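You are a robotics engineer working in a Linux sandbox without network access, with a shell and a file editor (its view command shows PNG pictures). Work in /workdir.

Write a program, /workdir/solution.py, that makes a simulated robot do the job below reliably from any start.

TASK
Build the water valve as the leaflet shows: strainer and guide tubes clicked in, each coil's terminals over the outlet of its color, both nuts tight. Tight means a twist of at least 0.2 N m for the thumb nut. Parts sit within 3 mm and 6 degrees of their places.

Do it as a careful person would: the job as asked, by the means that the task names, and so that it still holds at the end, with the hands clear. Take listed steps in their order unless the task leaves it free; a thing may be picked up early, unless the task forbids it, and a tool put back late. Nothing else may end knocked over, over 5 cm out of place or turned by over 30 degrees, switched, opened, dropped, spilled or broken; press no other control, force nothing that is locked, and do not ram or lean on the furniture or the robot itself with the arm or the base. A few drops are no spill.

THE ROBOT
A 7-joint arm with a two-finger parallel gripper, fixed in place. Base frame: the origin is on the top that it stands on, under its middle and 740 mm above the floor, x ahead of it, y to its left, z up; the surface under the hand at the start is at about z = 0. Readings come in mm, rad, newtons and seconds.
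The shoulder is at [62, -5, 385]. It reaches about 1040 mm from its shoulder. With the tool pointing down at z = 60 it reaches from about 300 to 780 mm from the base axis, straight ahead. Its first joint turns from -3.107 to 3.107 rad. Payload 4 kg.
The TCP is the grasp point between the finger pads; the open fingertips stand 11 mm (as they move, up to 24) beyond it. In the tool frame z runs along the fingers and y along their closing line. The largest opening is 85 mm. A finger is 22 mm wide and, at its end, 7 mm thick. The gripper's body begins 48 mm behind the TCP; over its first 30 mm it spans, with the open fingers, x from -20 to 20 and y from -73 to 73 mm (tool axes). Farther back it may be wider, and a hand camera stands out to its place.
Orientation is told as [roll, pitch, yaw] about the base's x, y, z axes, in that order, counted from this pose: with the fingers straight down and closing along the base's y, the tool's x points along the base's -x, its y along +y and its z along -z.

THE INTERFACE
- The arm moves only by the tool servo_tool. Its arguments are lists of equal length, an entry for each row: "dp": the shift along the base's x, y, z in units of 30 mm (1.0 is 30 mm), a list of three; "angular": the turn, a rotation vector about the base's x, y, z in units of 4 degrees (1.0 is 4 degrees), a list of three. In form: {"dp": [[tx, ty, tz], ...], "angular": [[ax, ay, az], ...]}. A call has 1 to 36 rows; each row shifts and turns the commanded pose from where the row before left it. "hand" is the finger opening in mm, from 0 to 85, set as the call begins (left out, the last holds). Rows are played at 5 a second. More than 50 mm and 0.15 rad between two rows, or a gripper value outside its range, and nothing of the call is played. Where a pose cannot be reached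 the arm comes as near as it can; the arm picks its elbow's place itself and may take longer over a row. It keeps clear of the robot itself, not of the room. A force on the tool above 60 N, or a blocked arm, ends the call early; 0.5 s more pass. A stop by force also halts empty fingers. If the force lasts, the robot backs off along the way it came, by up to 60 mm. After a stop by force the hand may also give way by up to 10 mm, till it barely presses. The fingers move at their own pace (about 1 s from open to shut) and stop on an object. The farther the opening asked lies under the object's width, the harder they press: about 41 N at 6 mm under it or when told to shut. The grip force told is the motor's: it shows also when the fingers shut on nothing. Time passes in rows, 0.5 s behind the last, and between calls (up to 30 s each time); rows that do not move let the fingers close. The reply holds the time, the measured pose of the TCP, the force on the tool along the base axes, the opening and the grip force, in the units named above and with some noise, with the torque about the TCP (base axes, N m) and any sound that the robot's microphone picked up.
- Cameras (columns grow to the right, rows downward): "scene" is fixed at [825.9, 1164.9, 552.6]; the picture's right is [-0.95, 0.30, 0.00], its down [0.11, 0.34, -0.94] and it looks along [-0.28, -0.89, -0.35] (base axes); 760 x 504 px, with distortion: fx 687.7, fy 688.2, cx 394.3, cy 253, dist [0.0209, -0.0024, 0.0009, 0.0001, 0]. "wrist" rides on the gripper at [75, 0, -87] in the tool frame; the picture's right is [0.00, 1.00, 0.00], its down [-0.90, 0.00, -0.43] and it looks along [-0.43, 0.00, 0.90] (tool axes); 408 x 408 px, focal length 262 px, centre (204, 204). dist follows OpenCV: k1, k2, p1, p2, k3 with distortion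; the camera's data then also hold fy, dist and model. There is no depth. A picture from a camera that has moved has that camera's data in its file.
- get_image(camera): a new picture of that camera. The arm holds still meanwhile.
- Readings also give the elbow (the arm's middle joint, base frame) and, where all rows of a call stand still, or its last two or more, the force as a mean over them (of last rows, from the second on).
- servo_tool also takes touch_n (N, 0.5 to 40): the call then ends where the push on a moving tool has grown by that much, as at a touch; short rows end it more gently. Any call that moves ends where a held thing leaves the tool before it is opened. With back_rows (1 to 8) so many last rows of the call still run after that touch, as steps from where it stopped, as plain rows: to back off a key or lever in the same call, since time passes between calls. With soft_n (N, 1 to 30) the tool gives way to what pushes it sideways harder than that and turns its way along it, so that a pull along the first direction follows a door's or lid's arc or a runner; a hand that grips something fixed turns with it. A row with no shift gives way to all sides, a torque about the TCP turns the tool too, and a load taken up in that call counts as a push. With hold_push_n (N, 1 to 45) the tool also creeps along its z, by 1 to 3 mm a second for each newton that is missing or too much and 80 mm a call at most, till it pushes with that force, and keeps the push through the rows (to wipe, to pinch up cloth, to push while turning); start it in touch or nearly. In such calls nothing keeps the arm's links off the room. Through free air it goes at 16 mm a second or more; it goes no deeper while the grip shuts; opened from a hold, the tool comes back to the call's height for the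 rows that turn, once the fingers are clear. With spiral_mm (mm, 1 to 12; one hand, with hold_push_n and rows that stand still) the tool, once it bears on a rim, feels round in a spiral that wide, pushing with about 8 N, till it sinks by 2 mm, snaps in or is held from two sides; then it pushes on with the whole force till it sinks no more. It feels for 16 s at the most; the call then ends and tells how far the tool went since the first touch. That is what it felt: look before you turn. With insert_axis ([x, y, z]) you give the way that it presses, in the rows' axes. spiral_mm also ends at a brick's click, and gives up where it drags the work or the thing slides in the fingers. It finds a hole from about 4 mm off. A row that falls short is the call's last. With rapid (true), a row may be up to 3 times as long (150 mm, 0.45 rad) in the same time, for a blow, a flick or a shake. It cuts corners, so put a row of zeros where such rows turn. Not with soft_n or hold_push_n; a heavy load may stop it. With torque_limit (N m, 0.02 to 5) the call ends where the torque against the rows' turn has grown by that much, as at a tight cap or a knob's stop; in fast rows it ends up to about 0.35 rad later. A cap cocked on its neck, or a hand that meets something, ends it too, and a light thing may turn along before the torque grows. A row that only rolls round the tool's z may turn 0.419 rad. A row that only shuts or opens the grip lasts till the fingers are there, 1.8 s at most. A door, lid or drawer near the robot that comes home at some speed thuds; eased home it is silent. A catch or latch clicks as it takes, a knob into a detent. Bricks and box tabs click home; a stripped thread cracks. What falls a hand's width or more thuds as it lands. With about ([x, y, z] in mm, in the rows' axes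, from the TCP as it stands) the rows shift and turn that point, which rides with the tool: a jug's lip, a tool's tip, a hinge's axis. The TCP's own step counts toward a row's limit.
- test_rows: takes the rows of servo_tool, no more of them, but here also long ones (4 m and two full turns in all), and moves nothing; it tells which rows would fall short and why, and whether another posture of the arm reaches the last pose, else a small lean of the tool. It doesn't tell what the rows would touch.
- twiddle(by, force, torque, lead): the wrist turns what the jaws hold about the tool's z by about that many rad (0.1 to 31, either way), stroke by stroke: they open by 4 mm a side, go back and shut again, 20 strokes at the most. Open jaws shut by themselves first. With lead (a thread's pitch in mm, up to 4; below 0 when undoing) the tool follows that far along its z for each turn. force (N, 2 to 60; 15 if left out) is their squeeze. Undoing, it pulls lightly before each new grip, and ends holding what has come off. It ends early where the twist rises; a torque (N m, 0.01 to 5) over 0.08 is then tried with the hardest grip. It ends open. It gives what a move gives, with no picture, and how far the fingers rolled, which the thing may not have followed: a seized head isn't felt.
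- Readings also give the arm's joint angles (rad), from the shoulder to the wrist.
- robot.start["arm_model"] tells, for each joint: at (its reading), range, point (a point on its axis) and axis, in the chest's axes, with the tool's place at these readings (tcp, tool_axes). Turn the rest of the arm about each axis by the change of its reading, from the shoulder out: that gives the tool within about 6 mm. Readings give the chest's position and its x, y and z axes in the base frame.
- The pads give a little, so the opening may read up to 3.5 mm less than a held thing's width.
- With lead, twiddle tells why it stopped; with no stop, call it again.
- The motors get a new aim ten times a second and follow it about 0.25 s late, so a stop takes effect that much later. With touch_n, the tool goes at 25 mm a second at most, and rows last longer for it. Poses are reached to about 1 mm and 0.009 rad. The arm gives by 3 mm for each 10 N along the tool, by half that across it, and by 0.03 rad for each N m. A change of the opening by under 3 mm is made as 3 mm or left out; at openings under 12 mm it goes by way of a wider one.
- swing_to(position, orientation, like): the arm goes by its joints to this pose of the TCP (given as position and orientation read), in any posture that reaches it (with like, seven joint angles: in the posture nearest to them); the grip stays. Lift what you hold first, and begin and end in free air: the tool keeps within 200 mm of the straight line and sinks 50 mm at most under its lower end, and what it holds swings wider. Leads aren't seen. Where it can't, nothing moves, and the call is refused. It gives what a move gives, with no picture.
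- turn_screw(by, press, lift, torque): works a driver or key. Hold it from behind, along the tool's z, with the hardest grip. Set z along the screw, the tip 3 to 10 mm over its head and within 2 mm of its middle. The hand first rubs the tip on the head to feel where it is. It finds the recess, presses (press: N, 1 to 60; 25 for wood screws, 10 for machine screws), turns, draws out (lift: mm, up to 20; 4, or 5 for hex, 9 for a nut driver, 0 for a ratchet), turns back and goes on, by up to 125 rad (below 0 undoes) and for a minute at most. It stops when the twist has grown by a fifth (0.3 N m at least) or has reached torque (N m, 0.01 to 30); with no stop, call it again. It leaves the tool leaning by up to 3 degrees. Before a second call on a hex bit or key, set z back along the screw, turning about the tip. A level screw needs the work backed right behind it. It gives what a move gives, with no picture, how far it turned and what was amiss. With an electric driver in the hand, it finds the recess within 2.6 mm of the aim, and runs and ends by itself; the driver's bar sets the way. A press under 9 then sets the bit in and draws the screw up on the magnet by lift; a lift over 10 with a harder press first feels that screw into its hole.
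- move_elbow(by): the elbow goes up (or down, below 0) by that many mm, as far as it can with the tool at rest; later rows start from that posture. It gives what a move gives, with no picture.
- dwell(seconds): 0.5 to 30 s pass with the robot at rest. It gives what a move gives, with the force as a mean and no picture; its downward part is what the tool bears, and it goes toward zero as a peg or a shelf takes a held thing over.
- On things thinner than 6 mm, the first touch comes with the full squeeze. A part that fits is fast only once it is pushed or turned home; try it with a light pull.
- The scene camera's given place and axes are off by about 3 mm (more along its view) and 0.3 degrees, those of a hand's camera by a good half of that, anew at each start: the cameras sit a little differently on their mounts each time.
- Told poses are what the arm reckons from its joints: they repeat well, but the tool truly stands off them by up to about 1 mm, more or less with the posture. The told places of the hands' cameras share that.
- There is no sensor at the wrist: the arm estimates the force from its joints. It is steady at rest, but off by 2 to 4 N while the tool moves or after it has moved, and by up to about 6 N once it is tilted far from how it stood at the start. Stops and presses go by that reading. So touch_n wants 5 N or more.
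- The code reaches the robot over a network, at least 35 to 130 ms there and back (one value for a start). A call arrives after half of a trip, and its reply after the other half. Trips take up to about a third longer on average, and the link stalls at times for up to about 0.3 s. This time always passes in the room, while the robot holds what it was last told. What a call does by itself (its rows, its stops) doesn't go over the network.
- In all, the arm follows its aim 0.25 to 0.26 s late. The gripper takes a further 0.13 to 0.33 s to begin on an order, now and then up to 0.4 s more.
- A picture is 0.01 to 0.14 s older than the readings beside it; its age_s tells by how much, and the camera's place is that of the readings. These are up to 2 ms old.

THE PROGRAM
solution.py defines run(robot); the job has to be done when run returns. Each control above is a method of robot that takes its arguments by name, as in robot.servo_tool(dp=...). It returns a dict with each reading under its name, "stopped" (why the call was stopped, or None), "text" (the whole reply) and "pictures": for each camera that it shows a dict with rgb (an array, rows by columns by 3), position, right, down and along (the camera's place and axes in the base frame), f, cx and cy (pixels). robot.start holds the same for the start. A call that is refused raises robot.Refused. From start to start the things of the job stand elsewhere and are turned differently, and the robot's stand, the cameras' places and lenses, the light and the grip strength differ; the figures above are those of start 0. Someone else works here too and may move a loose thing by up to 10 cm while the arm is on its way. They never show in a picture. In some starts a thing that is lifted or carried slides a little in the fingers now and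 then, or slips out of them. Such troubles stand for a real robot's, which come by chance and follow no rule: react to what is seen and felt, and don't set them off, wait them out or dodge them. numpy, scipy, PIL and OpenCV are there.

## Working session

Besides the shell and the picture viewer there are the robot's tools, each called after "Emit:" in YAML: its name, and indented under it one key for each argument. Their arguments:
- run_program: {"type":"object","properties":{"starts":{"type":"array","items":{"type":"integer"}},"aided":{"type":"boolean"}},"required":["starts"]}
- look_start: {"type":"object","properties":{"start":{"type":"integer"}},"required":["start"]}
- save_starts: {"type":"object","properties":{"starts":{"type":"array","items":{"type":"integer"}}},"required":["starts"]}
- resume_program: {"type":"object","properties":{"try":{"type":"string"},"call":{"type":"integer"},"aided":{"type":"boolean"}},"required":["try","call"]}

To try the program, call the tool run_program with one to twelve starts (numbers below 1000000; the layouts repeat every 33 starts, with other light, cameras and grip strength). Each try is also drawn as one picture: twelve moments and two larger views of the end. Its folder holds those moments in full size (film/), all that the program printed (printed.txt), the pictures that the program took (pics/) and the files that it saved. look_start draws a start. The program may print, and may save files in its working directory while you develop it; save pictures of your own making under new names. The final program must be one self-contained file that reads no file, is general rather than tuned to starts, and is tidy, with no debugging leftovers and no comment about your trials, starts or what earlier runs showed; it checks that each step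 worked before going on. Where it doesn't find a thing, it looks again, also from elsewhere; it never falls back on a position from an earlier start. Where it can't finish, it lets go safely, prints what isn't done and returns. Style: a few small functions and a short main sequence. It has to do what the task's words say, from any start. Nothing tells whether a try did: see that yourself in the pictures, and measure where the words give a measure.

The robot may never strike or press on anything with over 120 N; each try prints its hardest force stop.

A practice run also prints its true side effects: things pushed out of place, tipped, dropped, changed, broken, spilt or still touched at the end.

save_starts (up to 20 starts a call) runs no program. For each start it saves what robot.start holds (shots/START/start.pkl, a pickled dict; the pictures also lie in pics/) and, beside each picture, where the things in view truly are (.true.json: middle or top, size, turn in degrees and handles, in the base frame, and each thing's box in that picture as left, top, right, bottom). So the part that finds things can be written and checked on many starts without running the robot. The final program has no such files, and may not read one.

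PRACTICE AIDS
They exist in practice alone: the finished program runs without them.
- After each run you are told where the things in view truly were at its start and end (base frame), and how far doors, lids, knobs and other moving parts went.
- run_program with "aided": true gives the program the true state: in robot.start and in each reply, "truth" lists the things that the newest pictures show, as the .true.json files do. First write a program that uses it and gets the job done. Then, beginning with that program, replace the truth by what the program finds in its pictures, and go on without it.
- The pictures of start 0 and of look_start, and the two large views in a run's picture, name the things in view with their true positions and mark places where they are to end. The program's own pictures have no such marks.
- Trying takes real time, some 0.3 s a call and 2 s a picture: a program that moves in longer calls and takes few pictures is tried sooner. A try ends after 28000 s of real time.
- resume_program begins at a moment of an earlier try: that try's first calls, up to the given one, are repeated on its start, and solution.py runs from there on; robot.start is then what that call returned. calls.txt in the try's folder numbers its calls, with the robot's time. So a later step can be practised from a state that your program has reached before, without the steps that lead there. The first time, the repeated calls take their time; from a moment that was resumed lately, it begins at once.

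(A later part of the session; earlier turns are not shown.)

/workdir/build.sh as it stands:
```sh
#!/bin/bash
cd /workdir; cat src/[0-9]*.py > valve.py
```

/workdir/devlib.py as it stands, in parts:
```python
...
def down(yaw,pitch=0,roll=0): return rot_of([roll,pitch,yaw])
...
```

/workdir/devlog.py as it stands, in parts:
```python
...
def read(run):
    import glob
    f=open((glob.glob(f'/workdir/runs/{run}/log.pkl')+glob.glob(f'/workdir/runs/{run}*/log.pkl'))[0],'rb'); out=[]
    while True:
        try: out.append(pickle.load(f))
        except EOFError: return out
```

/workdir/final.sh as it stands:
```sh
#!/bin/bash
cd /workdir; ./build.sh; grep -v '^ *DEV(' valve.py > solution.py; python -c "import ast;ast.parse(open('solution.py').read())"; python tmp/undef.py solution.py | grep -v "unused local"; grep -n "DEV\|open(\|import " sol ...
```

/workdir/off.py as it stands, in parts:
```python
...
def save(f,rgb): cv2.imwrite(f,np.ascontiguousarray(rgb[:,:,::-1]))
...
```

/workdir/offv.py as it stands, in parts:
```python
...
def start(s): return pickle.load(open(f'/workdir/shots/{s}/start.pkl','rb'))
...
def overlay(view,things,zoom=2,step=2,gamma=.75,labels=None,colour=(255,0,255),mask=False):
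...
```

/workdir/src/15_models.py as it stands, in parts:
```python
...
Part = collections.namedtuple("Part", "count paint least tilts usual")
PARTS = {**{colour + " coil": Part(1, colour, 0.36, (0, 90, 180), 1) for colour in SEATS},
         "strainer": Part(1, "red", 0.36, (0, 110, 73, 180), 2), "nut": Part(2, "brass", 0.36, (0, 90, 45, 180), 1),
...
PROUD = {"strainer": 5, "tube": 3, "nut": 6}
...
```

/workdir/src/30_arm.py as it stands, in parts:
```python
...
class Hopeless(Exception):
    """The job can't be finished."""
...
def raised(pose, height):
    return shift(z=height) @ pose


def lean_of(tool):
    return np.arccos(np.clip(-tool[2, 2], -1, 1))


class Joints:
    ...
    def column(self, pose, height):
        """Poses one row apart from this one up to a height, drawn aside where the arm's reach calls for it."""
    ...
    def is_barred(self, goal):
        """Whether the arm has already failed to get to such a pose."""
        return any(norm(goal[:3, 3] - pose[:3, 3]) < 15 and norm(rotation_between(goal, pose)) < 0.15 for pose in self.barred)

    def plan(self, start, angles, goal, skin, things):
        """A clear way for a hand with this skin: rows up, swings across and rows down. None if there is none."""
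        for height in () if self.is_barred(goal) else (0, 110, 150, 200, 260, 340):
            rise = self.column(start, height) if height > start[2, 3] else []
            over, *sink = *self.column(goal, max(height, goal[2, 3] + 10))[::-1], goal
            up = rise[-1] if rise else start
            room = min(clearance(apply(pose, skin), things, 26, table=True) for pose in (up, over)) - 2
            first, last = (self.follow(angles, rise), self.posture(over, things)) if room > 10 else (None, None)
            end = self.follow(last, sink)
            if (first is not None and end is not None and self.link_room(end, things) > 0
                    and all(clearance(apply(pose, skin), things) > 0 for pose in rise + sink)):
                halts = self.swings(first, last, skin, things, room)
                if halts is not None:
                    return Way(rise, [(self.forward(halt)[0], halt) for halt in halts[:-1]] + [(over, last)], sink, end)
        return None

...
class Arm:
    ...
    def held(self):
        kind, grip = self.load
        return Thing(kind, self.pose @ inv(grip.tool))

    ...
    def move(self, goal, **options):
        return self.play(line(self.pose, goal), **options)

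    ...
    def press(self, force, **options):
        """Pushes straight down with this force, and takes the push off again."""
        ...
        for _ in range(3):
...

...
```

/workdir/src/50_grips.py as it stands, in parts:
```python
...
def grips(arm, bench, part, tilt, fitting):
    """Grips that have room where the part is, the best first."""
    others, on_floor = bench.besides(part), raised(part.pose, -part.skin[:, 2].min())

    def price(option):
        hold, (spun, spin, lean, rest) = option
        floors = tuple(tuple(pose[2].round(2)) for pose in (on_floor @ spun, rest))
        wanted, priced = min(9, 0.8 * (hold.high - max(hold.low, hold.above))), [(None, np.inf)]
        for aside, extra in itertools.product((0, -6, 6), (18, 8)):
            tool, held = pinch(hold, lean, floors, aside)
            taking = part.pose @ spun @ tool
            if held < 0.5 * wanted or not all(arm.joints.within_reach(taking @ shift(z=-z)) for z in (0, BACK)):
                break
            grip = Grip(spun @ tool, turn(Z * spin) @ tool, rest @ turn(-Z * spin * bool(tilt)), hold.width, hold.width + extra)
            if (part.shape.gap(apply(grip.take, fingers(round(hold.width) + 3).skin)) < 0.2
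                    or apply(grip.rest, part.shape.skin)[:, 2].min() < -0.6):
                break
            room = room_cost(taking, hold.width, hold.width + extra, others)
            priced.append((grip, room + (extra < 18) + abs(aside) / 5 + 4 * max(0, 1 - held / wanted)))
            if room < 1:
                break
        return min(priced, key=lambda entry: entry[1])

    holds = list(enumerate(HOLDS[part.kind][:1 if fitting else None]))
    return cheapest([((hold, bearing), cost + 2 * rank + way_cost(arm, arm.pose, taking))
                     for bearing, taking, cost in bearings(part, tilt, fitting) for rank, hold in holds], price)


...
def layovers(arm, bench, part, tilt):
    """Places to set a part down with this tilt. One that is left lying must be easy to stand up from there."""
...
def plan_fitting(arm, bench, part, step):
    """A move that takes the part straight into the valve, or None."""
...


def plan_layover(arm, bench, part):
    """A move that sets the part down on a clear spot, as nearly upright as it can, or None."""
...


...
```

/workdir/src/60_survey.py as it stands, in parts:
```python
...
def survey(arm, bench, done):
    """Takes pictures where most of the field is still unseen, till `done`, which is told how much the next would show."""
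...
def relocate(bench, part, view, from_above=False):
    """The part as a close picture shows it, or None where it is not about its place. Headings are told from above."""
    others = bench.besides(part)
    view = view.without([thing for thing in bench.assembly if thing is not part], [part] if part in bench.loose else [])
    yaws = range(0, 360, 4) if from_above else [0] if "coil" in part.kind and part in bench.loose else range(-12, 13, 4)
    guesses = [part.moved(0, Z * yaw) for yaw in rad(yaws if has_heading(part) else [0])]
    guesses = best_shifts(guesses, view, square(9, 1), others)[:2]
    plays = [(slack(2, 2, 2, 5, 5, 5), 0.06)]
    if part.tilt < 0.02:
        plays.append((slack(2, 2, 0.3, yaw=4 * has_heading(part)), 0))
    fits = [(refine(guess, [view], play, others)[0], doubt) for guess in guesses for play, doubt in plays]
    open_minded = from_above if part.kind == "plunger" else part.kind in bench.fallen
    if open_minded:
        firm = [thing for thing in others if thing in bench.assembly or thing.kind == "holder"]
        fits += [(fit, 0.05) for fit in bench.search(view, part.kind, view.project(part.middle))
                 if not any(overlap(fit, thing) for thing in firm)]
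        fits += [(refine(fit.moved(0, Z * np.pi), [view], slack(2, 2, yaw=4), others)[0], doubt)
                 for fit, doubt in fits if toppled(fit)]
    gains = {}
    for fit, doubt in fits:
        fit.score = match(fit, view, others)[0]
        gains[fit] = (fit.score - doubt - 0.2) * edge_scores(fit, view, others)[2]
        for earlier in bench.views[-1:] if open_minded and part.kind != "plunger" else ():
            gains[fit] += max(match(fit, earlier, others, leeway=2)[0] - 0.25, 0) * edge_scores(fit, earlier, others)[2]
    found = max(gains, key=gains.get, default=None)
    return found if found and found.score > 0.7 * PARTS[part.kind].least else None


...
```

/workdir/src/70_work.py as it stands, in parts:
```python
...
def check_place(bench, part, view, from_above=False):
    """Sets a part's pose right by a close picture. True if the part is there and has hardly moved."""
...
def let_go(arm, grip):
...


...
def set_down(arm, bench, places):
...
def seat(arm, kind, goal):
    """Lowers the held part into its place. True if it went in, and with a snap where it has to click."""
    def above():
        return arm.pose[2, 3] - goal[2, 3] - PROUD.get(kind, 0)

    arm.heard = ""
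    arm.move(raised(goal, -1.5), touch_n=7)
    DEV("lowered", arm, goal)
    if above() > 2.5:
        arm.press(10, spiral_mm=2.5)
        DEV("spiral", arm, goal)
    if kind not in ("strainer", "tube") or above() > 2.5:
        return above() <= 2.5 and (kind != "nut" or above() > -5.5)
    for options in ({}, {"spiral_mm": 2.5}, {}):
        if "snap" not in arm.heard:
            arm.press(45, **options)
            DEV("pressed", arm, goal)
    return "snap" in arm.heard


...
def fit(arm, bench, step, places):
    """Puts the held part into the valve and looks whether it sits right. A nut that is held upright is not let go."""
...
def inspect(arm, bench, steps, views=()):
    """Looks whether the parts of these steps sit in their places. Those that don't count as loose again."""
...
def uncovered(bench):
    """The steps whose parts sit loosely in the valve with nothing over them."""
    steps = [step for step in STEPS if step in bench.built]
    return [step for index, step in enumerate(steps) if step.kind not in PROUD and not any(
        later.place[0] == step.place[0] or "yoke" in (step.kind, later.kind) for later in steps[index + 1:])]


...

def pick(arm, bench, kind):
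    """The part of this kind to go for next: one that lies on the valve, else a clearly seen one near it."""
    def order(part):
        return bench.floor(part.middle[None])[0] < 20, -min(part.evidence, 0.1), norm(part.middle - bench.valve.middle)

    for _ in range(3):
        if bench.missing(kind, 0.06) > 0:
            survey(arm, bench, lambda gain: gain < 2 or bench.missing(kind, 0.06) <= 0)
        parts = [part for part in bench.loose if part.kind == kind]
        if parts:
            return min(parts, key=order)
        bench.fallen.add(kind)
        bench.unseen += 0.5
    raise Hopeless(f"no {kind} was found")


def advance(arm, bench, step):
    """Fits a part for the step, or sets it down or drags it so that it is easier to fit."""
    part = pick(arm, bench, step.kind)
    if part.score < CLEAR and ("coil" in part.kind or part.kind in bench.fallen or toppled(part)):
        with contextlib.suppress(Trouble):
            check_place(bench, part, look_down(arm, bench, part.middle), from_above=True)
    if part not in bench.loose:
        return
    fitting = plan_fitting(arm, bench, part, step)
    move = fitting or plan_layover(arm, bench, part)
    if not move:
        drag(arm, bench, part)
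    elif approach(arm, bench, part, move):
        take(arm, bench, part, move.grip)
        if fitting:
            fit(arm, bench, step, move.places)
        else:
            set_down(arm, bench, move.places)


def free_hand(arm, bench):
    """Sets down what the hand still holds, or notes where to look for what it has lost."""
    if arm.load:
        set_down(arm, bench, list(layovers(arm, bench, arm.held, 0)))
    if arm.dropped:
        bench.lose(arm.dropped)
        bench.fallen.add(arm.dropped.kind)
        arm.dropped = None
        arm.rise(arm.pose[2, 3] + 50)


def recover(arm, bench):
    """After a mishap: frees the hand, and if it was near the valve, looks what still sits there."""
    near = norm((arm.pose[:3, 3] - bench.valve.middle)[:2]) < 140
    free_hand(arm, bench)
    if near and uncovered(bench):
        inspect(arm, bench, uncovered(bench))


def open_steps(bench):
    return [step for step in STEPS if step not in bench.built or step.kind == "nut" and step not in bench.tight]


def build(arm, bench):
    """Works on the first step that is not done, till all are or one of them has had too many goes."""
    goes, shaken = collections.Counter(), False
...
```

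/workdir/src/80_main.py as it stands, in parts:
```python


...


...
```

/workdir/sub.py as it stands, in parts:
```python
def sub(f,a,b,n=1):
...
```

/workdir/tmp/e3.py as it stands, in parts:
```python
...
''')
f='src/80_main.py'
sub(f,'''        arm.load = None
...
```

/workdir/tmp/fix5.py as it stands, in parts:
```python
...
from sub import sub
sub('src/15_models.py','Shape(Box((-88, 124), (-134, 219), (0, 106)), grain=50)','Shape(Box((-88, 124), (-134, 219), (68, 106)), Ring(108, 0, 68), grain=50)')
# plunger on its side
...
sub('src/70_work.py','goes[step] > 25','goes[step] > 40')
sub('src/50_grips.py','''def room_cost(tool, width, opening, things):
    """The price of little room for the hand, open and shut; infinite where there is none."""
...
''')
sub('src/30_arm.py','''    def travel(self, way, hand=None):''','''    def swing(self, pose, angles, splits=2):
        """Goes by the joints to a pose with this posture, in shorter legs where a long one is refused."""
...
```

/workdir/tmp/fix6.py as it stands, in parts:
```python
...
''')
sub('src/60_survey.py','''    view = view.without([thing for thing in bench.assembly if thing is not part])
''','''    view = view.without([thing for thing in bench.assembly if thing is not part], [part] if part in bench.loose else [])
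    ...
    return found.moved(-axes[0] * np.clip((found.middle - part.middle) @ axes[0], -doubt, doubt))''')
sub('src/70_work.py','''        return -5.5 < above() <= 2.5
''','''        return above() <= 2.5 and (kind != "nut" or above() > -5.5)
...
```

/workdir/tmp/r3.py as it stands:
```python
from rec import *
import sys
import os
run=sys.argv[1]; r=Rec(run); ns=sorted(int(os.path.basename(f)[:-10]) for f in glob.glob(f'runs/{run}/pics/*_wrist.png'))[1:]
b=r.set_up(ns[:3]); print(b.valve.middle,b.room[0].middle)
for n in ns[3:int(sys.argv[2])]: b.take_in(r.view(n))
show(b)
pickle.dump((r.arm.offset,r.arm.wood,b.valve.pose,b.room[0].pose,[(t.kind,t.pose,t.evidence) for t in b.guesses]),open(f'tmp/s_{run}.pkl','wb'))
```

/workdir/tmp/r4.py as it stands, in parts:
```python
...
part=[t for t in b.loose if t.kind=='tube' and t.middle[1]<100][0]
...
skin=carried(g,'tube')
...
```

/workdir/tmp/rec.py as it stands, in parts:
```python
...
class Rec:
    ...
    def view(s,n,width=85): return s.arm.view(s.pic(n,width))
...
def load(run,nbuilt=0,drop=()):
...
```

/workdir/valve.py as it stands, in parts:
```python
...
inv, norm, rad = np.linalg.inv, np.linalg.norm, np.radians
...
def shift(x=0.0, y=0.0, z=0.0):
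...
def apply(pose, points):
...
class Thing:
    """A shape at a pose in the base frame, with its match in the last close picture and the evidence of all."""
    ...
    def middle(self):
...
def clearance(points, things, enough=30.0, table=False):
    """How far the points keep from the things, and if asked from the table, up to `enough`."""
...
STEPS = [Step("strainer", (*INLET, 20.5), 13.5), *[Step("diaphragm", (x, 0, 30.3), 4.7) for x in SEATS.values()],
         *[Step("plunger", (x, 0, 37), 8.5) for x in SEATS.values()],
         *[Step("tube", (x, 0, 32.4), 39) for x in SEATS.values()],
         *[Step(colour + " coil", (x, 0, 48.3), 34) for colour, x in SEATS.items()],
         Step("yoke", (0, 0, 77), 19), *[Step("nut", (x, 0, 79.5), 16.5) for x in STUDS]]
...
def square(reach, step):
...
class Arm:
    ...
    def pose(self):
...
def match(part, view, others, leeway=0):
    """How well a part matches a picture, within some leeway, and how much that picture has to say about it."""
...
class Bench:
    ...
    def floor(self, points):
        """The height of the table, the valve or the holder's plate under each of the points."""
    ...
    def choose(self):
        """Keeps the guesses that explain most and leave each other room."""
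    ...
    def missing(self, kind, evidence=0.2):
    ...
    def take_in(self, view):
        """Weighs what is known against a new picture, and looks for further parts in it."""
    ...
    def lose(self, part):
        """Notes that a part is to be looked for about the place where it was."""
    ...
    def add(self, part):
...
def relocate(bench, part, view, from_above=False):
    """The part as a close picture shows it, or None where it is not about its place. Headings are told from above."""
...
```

View /workdir/tmp/a.png

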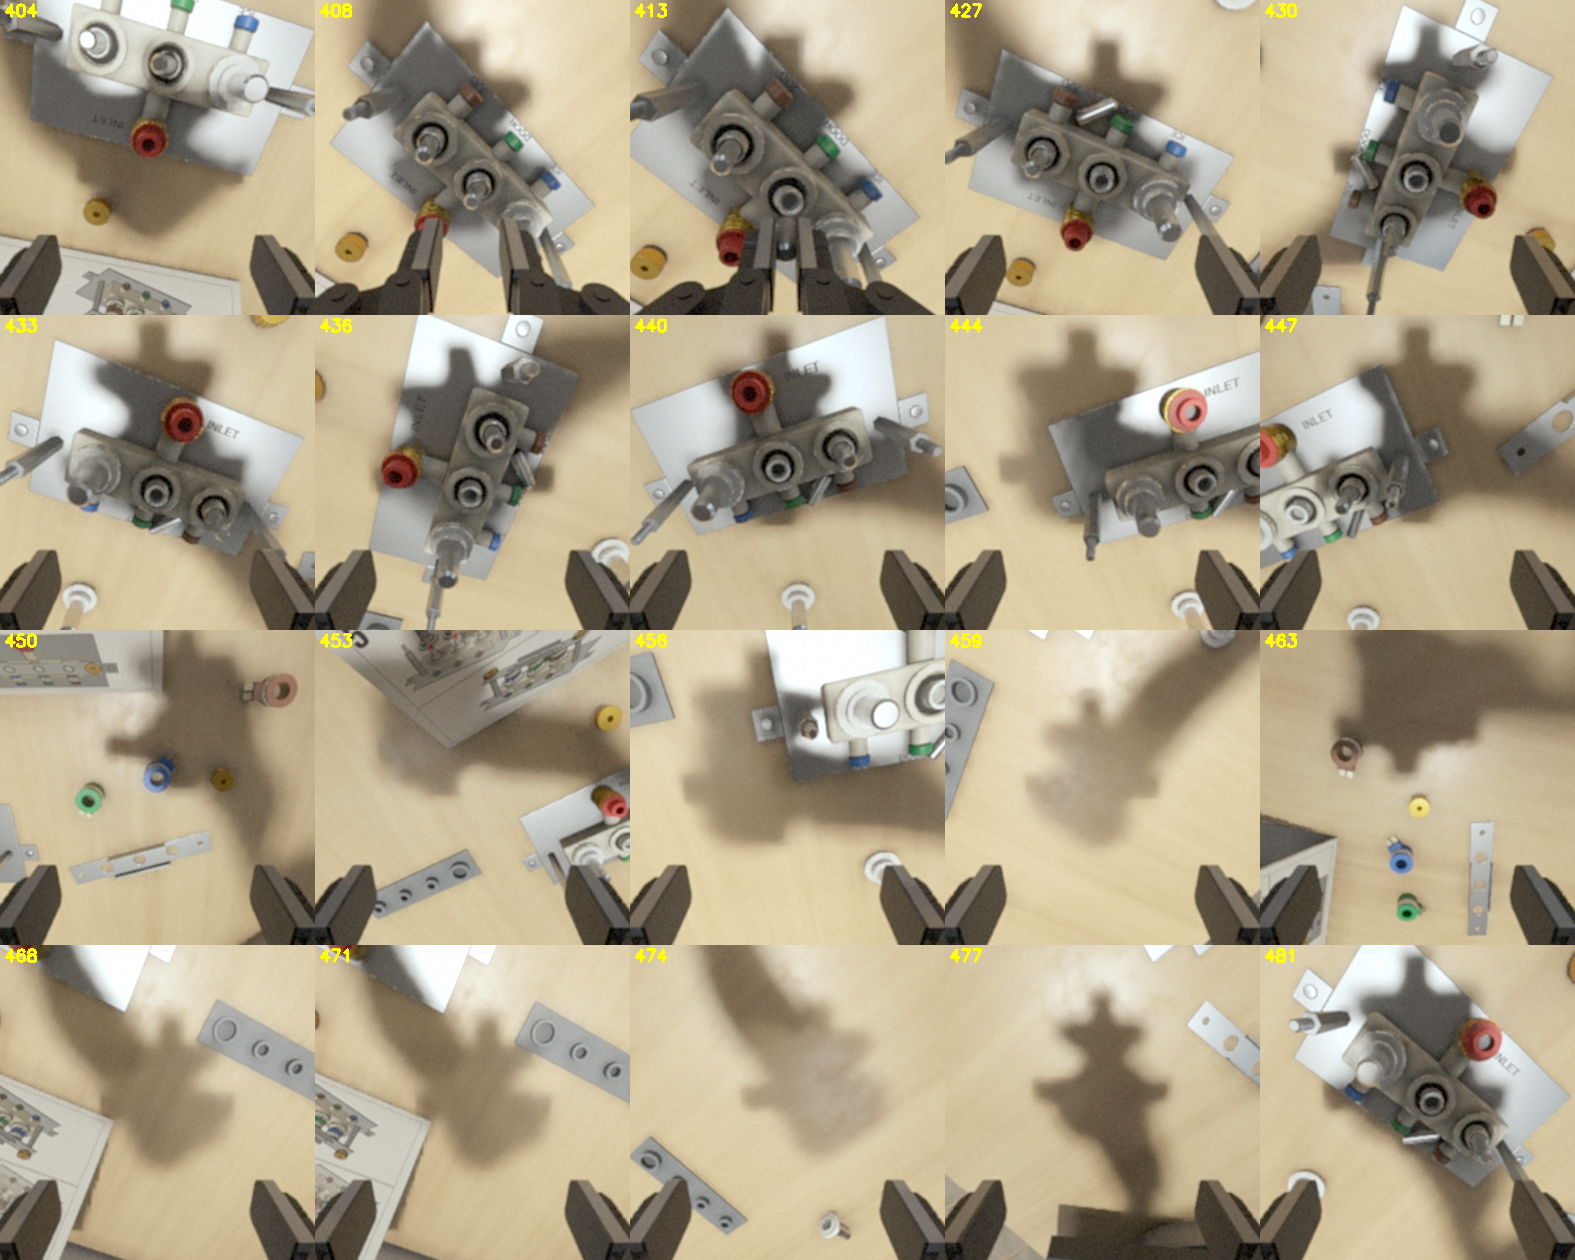

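```bash
cd /workdir; export PYTHONPATH=$PYTHONPATH:tmp; cat devhooks.py | head -50; cat > tmp/z1.py <<'E'
from offv import *
import devlog,glob,collections
S=collections.defaultdict(list)
for d in sorted(glob.glob('runs/02[356]_start*')):
    try: L=devlog.read(d[5:])
    except Exception as e: continue
    for n,name,kw,r,t in L:
        if name=='note' and kw['tag']=='relocate' and kw['after'] is not None:
            a=Thing(kw['kind'],kw['after'])
            if a.tilt<0.2 and a.pose[2,3]<12: S[kw['kind'].split()[-1]].append((a.pose[2,3],np.degrees(a.tilt),d[5:],n))
    del L
for k,v in S.items():
    z=np.array([x[0] for x in v]); t=np.array([x[1] for x in v])
    print(k,len(v),'free',(t>1e-3).sum(),[(round(a,1),round(b,1)) for a,b,_,_ in v if b>1e-3][:30])
E
python tmp/z1.py 2>&1 | sed 's/np.float64//g'
```

```text
from valve import *
def install(D):
    say,T,M=D.say,D.T,D.M
    def true(part):
        c=[t for t in getattr(D.R,'truth',()) if part.kind.split()[-1] in t['name'] and (part.kind[-4:]!='coil' or part.kind==t['name']) and 'centre' in t]
        t=min(c,key=lambda t:norm(part.middle-t['centre']),default=None)
        return '' if t is None else '| true %s t%s'%((t['centre']-part.middle).round(0),t.get('tilt'))
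    def reloc(r,dt,bench,part,view,above=False):
        D.R.note('relocate',kind=part.kind,before=part.pose,after=None if r is None else r.pose,cam=view.pose)
        say('relocate'+'^'*above,T(part),'->',None if r is None else '%s %s t%.0f score %.2f'%((r.middle-part.middle).round(1),np.degrees(rotation_between(part.pose,r.pose)).round(0),np.degrees(r.tilt),match(r,view.without([t for t in bench.assembly if t is not part]),bench.besides(part))[0]),true(r or part))
    D.wrapf('relocate',reloc)
    def plan(r,dt,arm,bench,part,places,height,tilt=0,fitting=False):
        g=r and r.grip
        say('plan',T(part),'e%.2f'%part.evidence,'fit' if fitting else 'tilt%d'%tilt,'%.0fs'%dt,g and 'lean %.0f/%.0f w%.0f/%.0f tcp%s'%(np.degrees(lean_of(part.pose@g.take)),np.degrees(lean_of(g.rest@g.tool)),g.width,g.opening,g.tool[:3,3].round(0)))
    D.wrapf('plan_move',plan)
    D.wrapf('plan_drag',lambda r,dt,arm,bench,part: say('drag',T(part),'valve frame',apply(inv(bench.valve.pose),part.middle).round(0),'%.0fs'%dt,r and ((r.pull@bench.valve.pose[:3,:3]).round(0),round(np.degrees(lean_of(r.tool))))))
    D.wrapf('survey',lambda r,dt,arm,bench,done: say('surveyed %.0fs'%dt,'missing',{k:bench.missing(k,.06) for k in PARTS if bench.missing(k,.06)},[T(p)+' e%.2f'%p.evidence for p in bench.loose if p.kind in bench.fallen]))
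    def take(r,dt,arm,bench,part,grip): say('took',part.kind,'w',arm.width,'f',arm.reading['finger_force'],'off',(inv(part.pose@grip.take)@arm.pose)[:3,3].round(1))
    D.wrapf('take',take)
    f=M.sight
    def sight(arm,bench):
        kind,g=arm.load; view=f(arm,bench); tool=arm.load[1].tool; part=arm.held
        D.R.note('show',things=[(kind,part.pose)])
        say('sight',kind,'moved',(apply(inv(tool),SHAPES[kind].middle)-apply(inv(g.tool),SHAPES[kind].middle)).round(1),np.degrees(rotation_between(inv(g.tool),inv(tool))).round(1),'w',arm.width,'score %.2f'%match(part,view,bench.things)[0],true(part))
        return view
    M.sight=sight
    t0=M.Arm.travel
    def travel(arm,way,hand=None):
        if arm.load and way:
            say('carry','swings %d top %.0f'%(len(way.swings),max(p[2,3] for p,_ in way.swings)) if way.swings else 'glide %d rows top %.0f'%(len(way.rows),max(p[2,3] for p in way.rows)))
            rng=getattr(D,'rng',None)
            if rng and not way.swings and D.drops.get(D.last_step,0)<1 and rng.random()<D.chance:
                D.drops[D.last_step]=1; n=len(way.rows); k=int(rng.integers(max(1,n-7),n)) if rng.random()<.5 else int(rng.integers(2,n))
                for i in range(0,k,36): arm.play(way.rows[i:min(k,i+36)])
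                arm.dropped=arm.held; w=arm.width; arm.load=None
                say('TESTDROP',T(arm.dropped),'valve frame',apply(inv(D.BENCH.valve.pose),arm.dropped.middle).round(0))
                arm.play(way.rows[k:k+2] if k<n-4 else [arm.pose]*2,hand=min(85,w+16))
                raise Trouble('dropped for practice')
        return t0(arm,way,hand)
    M.Arm.travel=travel
strainer 36 free 0 []
diaphragm 143 free 2 [((-0.9), (4.2)), ((-1.1), (2.8))]
plunger 127 free 17 [((0.7), (2.0)), ((4.5), (1.7)), ((-0.1), (2.2)), ((0.5), (2.0)), ((-0.1), (1.7)), ((0.3), (2.1)), ((0.0), (1.0)), ((-0.1), (1.8)), ((0.7), (2.4)), ((0.6), (1.7)), ((-0.6), (1.6)), ((-0.4), (0.4)), ((-0.3), (1.7)), ((0.2), (2.0)), ((0.5), (1.0)), ((0.5), (1.0)), ((-0.1), (1.4))]
tube 112 free 15 [((0.2), (1.4)), ((2.2), (1.4)), ((3.5), (0.0)), ((2.6), (0.8)), ((3.6), (0.7)), ((-0.9), (4.3)), ((2.8), (1.0)), ((4.6), (0.7)), ((2.8), (0.4)), ((2.8), (0.4)), ((3.2), (0.9)), ((4.1), (0.3)), ((4.2), (0.3)), ((2.5), (1.0)), ((3.8), (1.1))]
coil 227 free 1 [((0.6), (1.0))]
yoke 32 free 0 []
nut 70 free 10 [((-0.4), (4.2)), ((0.9), (3.4)), ((-0.8), (4.6)), ((-1.5), (5.0)), ((-0.2), (4.8)), ((1.6), (5.3)), ((-0.6), (4.6)), ((-1.5), (2.7)), ((2.1), (3.1)), ((1.4), (3.3))]
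```

```bash
cd /workdir; export PYTHONPATH=$PYTHONPATH:tmp; cat > tmp/r7.py <<'E'
from rec import *
r,b=load('029_start1020',8,[(456,418),(575,436)]); arm=r.arm
for n in (392,395,398,401,404,408,427,430,433,436,440,444,447,481):
    v=r.view(n,85 if n!=408 else 27); out=[]
    for s in STEPS[5:7]:
        p=b.built[s]; f=relocate(b,p,v)
        out.append('None' if not f else f'{f.score:.2f} d{(f.middle-p.middle).round(1)} t{np.degrees(f.tilt):.0f}')
    print(n,*out,sep='   |  ')
E
python tmp/r7.py
```

```text
392   |  None   |  0.31 d[0.4 1.2 0. ] t0
395   |  0.30 d[-3.5 -4.5 -0. ] t0   |  0.35 d[-0.1  0.3 -0. ] t3
398   |  0.36 d[-3.5 -5.6 -0. ] t0   |  0.33 d[-3.2  2.9 -0.7] t2
401   |  None   |  0.35 d[ 0.8 -0.4  0. ] t0
404   |  0.54 d[-2.8 -5.9  0.2] t2   |  None
408   |  None   |  0.35 d[0.6 0.5 0. ] t0
427   |  None   |  0.29 d[ 0.9 -0.3  0. ] t0
430   |  None   |  0.40 d[-3.5  0.9  0.2] t4
433   |  None   |  None
436   |  None   |  0.34 d[0.1 1.1 0. ] t0
440   |  None   |  None
444   |  None   |  0.51 d[-0.3  0.6 -0. ] t0
447   |  None   |  0.45 d[ 0.2  0.9 -0. ] t0
481   |  None   |  None
```

```bash
cd /workdir; export PYTHONPATH=$PYTHONPATH:tmp; cp -r src old/src_029; python - <<'E'
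from sub import sub
# A: a way out beside tall things
sub('src/30_arm.py','''    def plan(self, start, angles, goal, skin, things):
        """A clear way for a hand with this skin: rows up, swings across and rows down. None if there is none."""
        for height in () if self.is_barred(goal) else (0, 110, 150, 200, 260, 340):
            rise = self.column(start, height) if height > start[2, 3] else []
''','''    def way_up(self, start, height, skin, things):
        """Rows up to a height, and from there a step aside if something tall stands too near."""
        rise = self.column(start, height) if height > start[2, 3] else []
        up = rise[-1] if rise else start
        if height > 140 and clearance(apply(up, skin), things) < 14:
            steps = filter(self.within_reach, (shift(*offset) @ up for offset in square(20, 20)))
            rise.append(max(steps, key=lambda pose: clearance(apply(pose, skin), things), default=up))
        return rise

    def plan(self, start, angles, goal, skin, things):
        """A clear way for a hand with this skin: rows up, swings across and rows down. None if there is none."""
        tightest = min(clearance(apply(start, skin), things) - 1, 0)
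        for height in () if self.is_barred(goal) else (0, 110, 150, 200, 260, 340):
            rise = self.way_up(start, height, skin, things)
''')
sub('src/30_arm.py','''                    and all(clearance(apply(pose, skin), things) > 0 for pose in rise + sink)):
''','''                    and all(clearance(apply(pose, skin), things) > tightest for pose in rise)
                    and all(clearance(apply(pose, skin), things) > 0 for pose in sink)):
''')
# G: coil on rim and terminal block
sub('src/15_models.py','(0, 90, 180), 1) for colour','(0, 90, 115, 180), 1) for colour')
sub('src/50_grips.py','raised(part.pose, -part.skin[:, 2].min())','raised(part.pose, -max(part.skin[:, 2].min(), 0))')
# C: upright parts stand flat
sub('src/60_survey.py','''    open_minded = from_above''','''    if part.tilt < 0.02 and part not in bench.assembly:  # what is all but upright stands flat on its ground
        fits = [(fit, doubt) for fit, doubt in fits if not doubt or fit.tilt > 0.1]
    open_minded = from_above''')
# D: leeway of parts that click
sub('src/70_work.py','''    arm.heard = ""
    arm.move(raised(goal, -1.5), touch_n=7)
    DEV("lowered", arm, goal)
    if above() > 2.5:
        arm.press(10, spiral_mm=2.5)
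        DEV("spiral", arm, goal)
    if kind not in ("strainer", "tube") or above() > 2.5:
        return above() <= 2.5 and (kind != "nut" or above() > -5.5)
''','''    clicks, arm.heard = kind in ("strainer", "tube"), ""
    leeway = 5 if clicks else 2.5
    arm.move(raised(goal, -1.5), touch_n=7)
    DEV("lowered", arm, goal)
    if above() > leeway:
        arm.press(10, spiral_mm=2.5)
        DEV("spiral", arm, goal)
    if not clicks or above() > leeway:
        return above() <= leeway and (kind != "nut" or above() > -5.5)
''')
# F: covered by a part that fell into its place
sub('src/70_work.py','''    steps = [step for step in STEPS if step in bench.built]
    return [step for index, step in enumerate(steps) if step.kind not in PROUD and not any(
''','''    def fell_into(step):
        place = apply(bench.valve.pose, step.place)
        return any(part.kind == step.kind and part.tilt < 0.3 and norm((part.middle - place)[:2]) < 6 for part in bench.loose)

    steps = [step for step in STEPS if step in bench.built or fell_into(step)]
    return [step for index, step in enumerate(steps) if step in bench.built and step.kind not in PROUD and not any(
''')
sub('src/70_work.py','''def free_hand(arm, bench):
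    """Sets down what the hand still holds, or notes where to look for what it has lost."""
    if arm.load:
        set_down(arm, bench, list(layovers(arm, bench, arm.held, 0)))
    if arm.dropped:
        bench.lose(arm.dropped)
        bench.fallen.add(arm.dropped.kind)
        arm.dropped = None
        arm.rise(arm.pose[2, 3] + 50)


def recover(arm, bench):
    """After a mishap: frees the hand, and if it was near the valve, looks what still sits there."""
    near = norm((arm.pose[:3, 3] - bench.valve.middle)[:2]) < 140
    free_hand(arm, bench)
    if near and uncovered(bench):
        inspect(arm, bench, uncovered(bench))
''','''def free_hand(arm, bench):
    """Sets down what the hand still holds: on a clear spot if it can get to one, else right where it is."""
    if arm.load:
        with contextlib.suppress(Trouble):
            set_down(arm, bench, list(layovers(arm, bench, arm.held, 0)))
    if arm.load:
        arm.move(raised(arm.pose, -arm.held.skin[:, 2].min()), touch_n=6)
        arm.dropped = arm.held
        let_go(arm, arm.load[1])
        arm.joints.barred.append(arm.pose)


def recover(arm, bench):
    """After a mishap: frees the hand, finds what it has lost, and if that was near the valve, looks what still sits there."""
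    near = norm((arm.pose[:3, 3] - bench.valve.middle)[:2]) < 140
    free_hand(arm, bench)
    lost, arm.dropped = arm.dropped, None
    if lost:
        bench.lose(lost)
        bench.fallen.add(lost.kind)
        arm.rise(arm.pose[2, 3] + 50)
        look_for(arm, bench, lost.kind)
    if near and uncovered(bench):
        inspect(arm, bench, uncovered(bench))
''')
s=open('src/70_work.py').read(); a=s.index('def pick('); b=s.index('def advance(')
s=s[:a]+'''def look_for(arm, bench, kind):
    """Looks round till all parts of this kind are known, or till there is nothing more to see."""
    if bench.missing(kind, 0.06) > 0:
        survey(arm, bench, lambda gain: gain < 2 or bench.missing(kind, 0.06) <= 0)


def on_valve(bench, part):
    return bench.floor(part.middle[None])[0] > 20


def pick(arm, bench, kind):
    """The part of this kind to go for next: one that lies on the valve, else a clearly seen one near it."""
    for _ in range(3):
        look_for(arm, bench, kind)
        parts = [part for part in bench.loose if part.kind == kind]
        if parts:
            return min(parts, key=lambda part: (not on_valve(bench, part), -min(part.evidence, 0.1),
                                                norm(part.middle - bench.valve.middle)))
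        bench.fallen.add(kind)
        bench.unseen += 0.5
    raise Hopeless(f"no {kind} was found")


'''+s[b:]
open('src/70_work.py','w').write(s)
sub('src/70_work.py','''    fitting = plan_fitting(arm, bench, part, step)
''','''    may_lean = part.kind == "plunger" and on_valve(bench, part)
    fitting = None if may_lean else plan_fitting(arm, bench, part, step)
''')
sub('src/80_main.py','''    with contextlib.suppress(Trouble):
        if bench:
            free_hand(arm, bench)
    with contextlib.suppress(Trouble):
        if arm.load:
            arm.move(raised(arm.pose, -arm.held.skin[:, 2].min()), touch_n=6)
        arm.load = None
''','''    with contextlib.suppress(Trouble):
        free_hand(arm, bench)
    with contextlib.suppress(Trouble):
        arm.load = None
''')
E
./final.sh | tail -3; python tmp/r4.py | sed -n 5,12p; python tmp/r3.py 029_start1022 11 | cut -c1-100; cat > tmp/r8.py <<'E'
from rec import *
r,b=load('029_start1022',11); arm=r.arm
b.guesses=[t for t in b.guesses if t.kind!='green coil']; b.fallen.add('green coil'); b.choose()
for n in (457,460,463):
    t0=time.time(); b.take_in(r.view(n,85 if n>457 else 25)); print(n,round(time.time()-t0),[f'{t.middle.round()} t{np.degrees(t.tilt):.0f} e{t.evidence:.2f}' for t in b.loose if t.kind=='green coil'])
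p=pick(arm,b,'green coil'); v=r.view(473); print(check_place(b,p,v,True),p.middle,np.degrees(p.tilt),match(p,v,[]))
off.save('tmp/a.png',overlay(v,[p],zoom=4,step=3)[60:480,580:1000])
t0=time.time(); m=plan_layover(arm,b,p); print(time.time()-t0,m and (np.degrees(lean_of(p.pose@m.grip.take)),np.degrees(lean_of(m.grip.rest@m.grip.tool)),m.grip.rest[2,2]))
E
python tmp/r8.py
```

```text
16:from scipy.spatial.transform import Rotation
 1859 11732 93527 solution.py
1
leaflet 32.02607769286806
prop 45.918741011984565
wall 2.602743187522833
12
[661.99 148.54  40.67] False True
[657.18 143.73  40.67] False True
[655.42 137.16  40.67] False True
[423.99 292.46  40.67] False True
[244.76 300.49  48.  ] [438.35 336.86 131.74]
['holder[285. 570.   8.] t0 e0.60', 'yoke[384. -98.   7.] t0 e0.37', 'tube[218. 427.  13.] t103 e0.6
457 2 ['[248. -46.  19.] t115 e0.32']
460 0 ['[248. -46.  19.] t115 e0.44']
463 0 ['[248. -46.  19.] t115 e0.55']
True [245.21 -46.39  19.29] 115.0 (np.float64(0.6979767745750105), np.float64(2.0408163265306127))
1.5774598121643066 None
```

View /workdir/tmp/a.png

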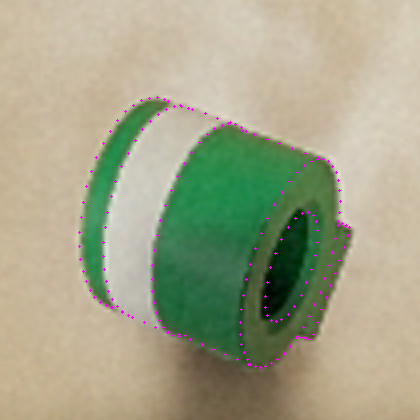

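```bash
cd /workdir; ls; cat final.sh; cat tmp/r8.py; wc -l src/*.py solution.py
```

```text
__pycache__
build.sh
dev.py
devhooks.py
devlib.py
devlog.py
final.sh
meas.py
off.py
offv.py
old
pics
replay.py
runs
shots
solution.py
src
start0
sub.py
tmp
tools_montage.py
valve.py
#!/bin/bash
cd /workdir; ./build.sh; grep -v '^ *DEV(' valve.py > solution.py; python -c "import ast;ast.parse(open('solution.py').read())"; python tmp/undef.py solution.py | grep -v "unused local"; grep -n "DEV\|open(\|import " solution.py; wc solution.py; awk 'length>130' solution.py | wc -l
from rec import *
r,b=load('029_start1022',11); arm=r.arm
b.guesses=[t for t in b.guesses if t.kind!='green coil']; b.fallen.add('green coil'); b.choose()
for n in (457,460,463):
    t0=time.time(); b.take_in(r.view(n,85 if n>457 else 25)); print(n,round(time.time()-t0),[f'{t.middle.round()} t{np.degrees(t.tilt):.0f} e{t.evidence:.2f}' for t in b.loose if t.kind=='green coil'])
p=pick(arm,b,'green coil'); v=r.view(473); print(check_place(b,p,v,True),p.middle,np.degrees(p.tilt),match(p,v,[]))
off.save('tmp/a.png',overlay(v,[p],zoom=4,step=3)[60:480,580:1000])
t0=time.time(); m=plan_layover(arm,b,p); print(time.time()-t0,m and (np.degrees(lean_of(p.pose@m.grip.take)),np.degrees(lean_of(m.grip.rest@m.grip.tool)),m.grip.rest[2,2]))
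   224 src/10_geometry.py
   111 src/15_models.py
   204 src/20_vision.py
   301 src/30_arm.py
   253 src/40_find.py
   236 src/50_grips.py
   155 src/60_survey.py
   358 src/70_work.py
    23 src/80_main.py
  1859 solution.py
  3724 total
```

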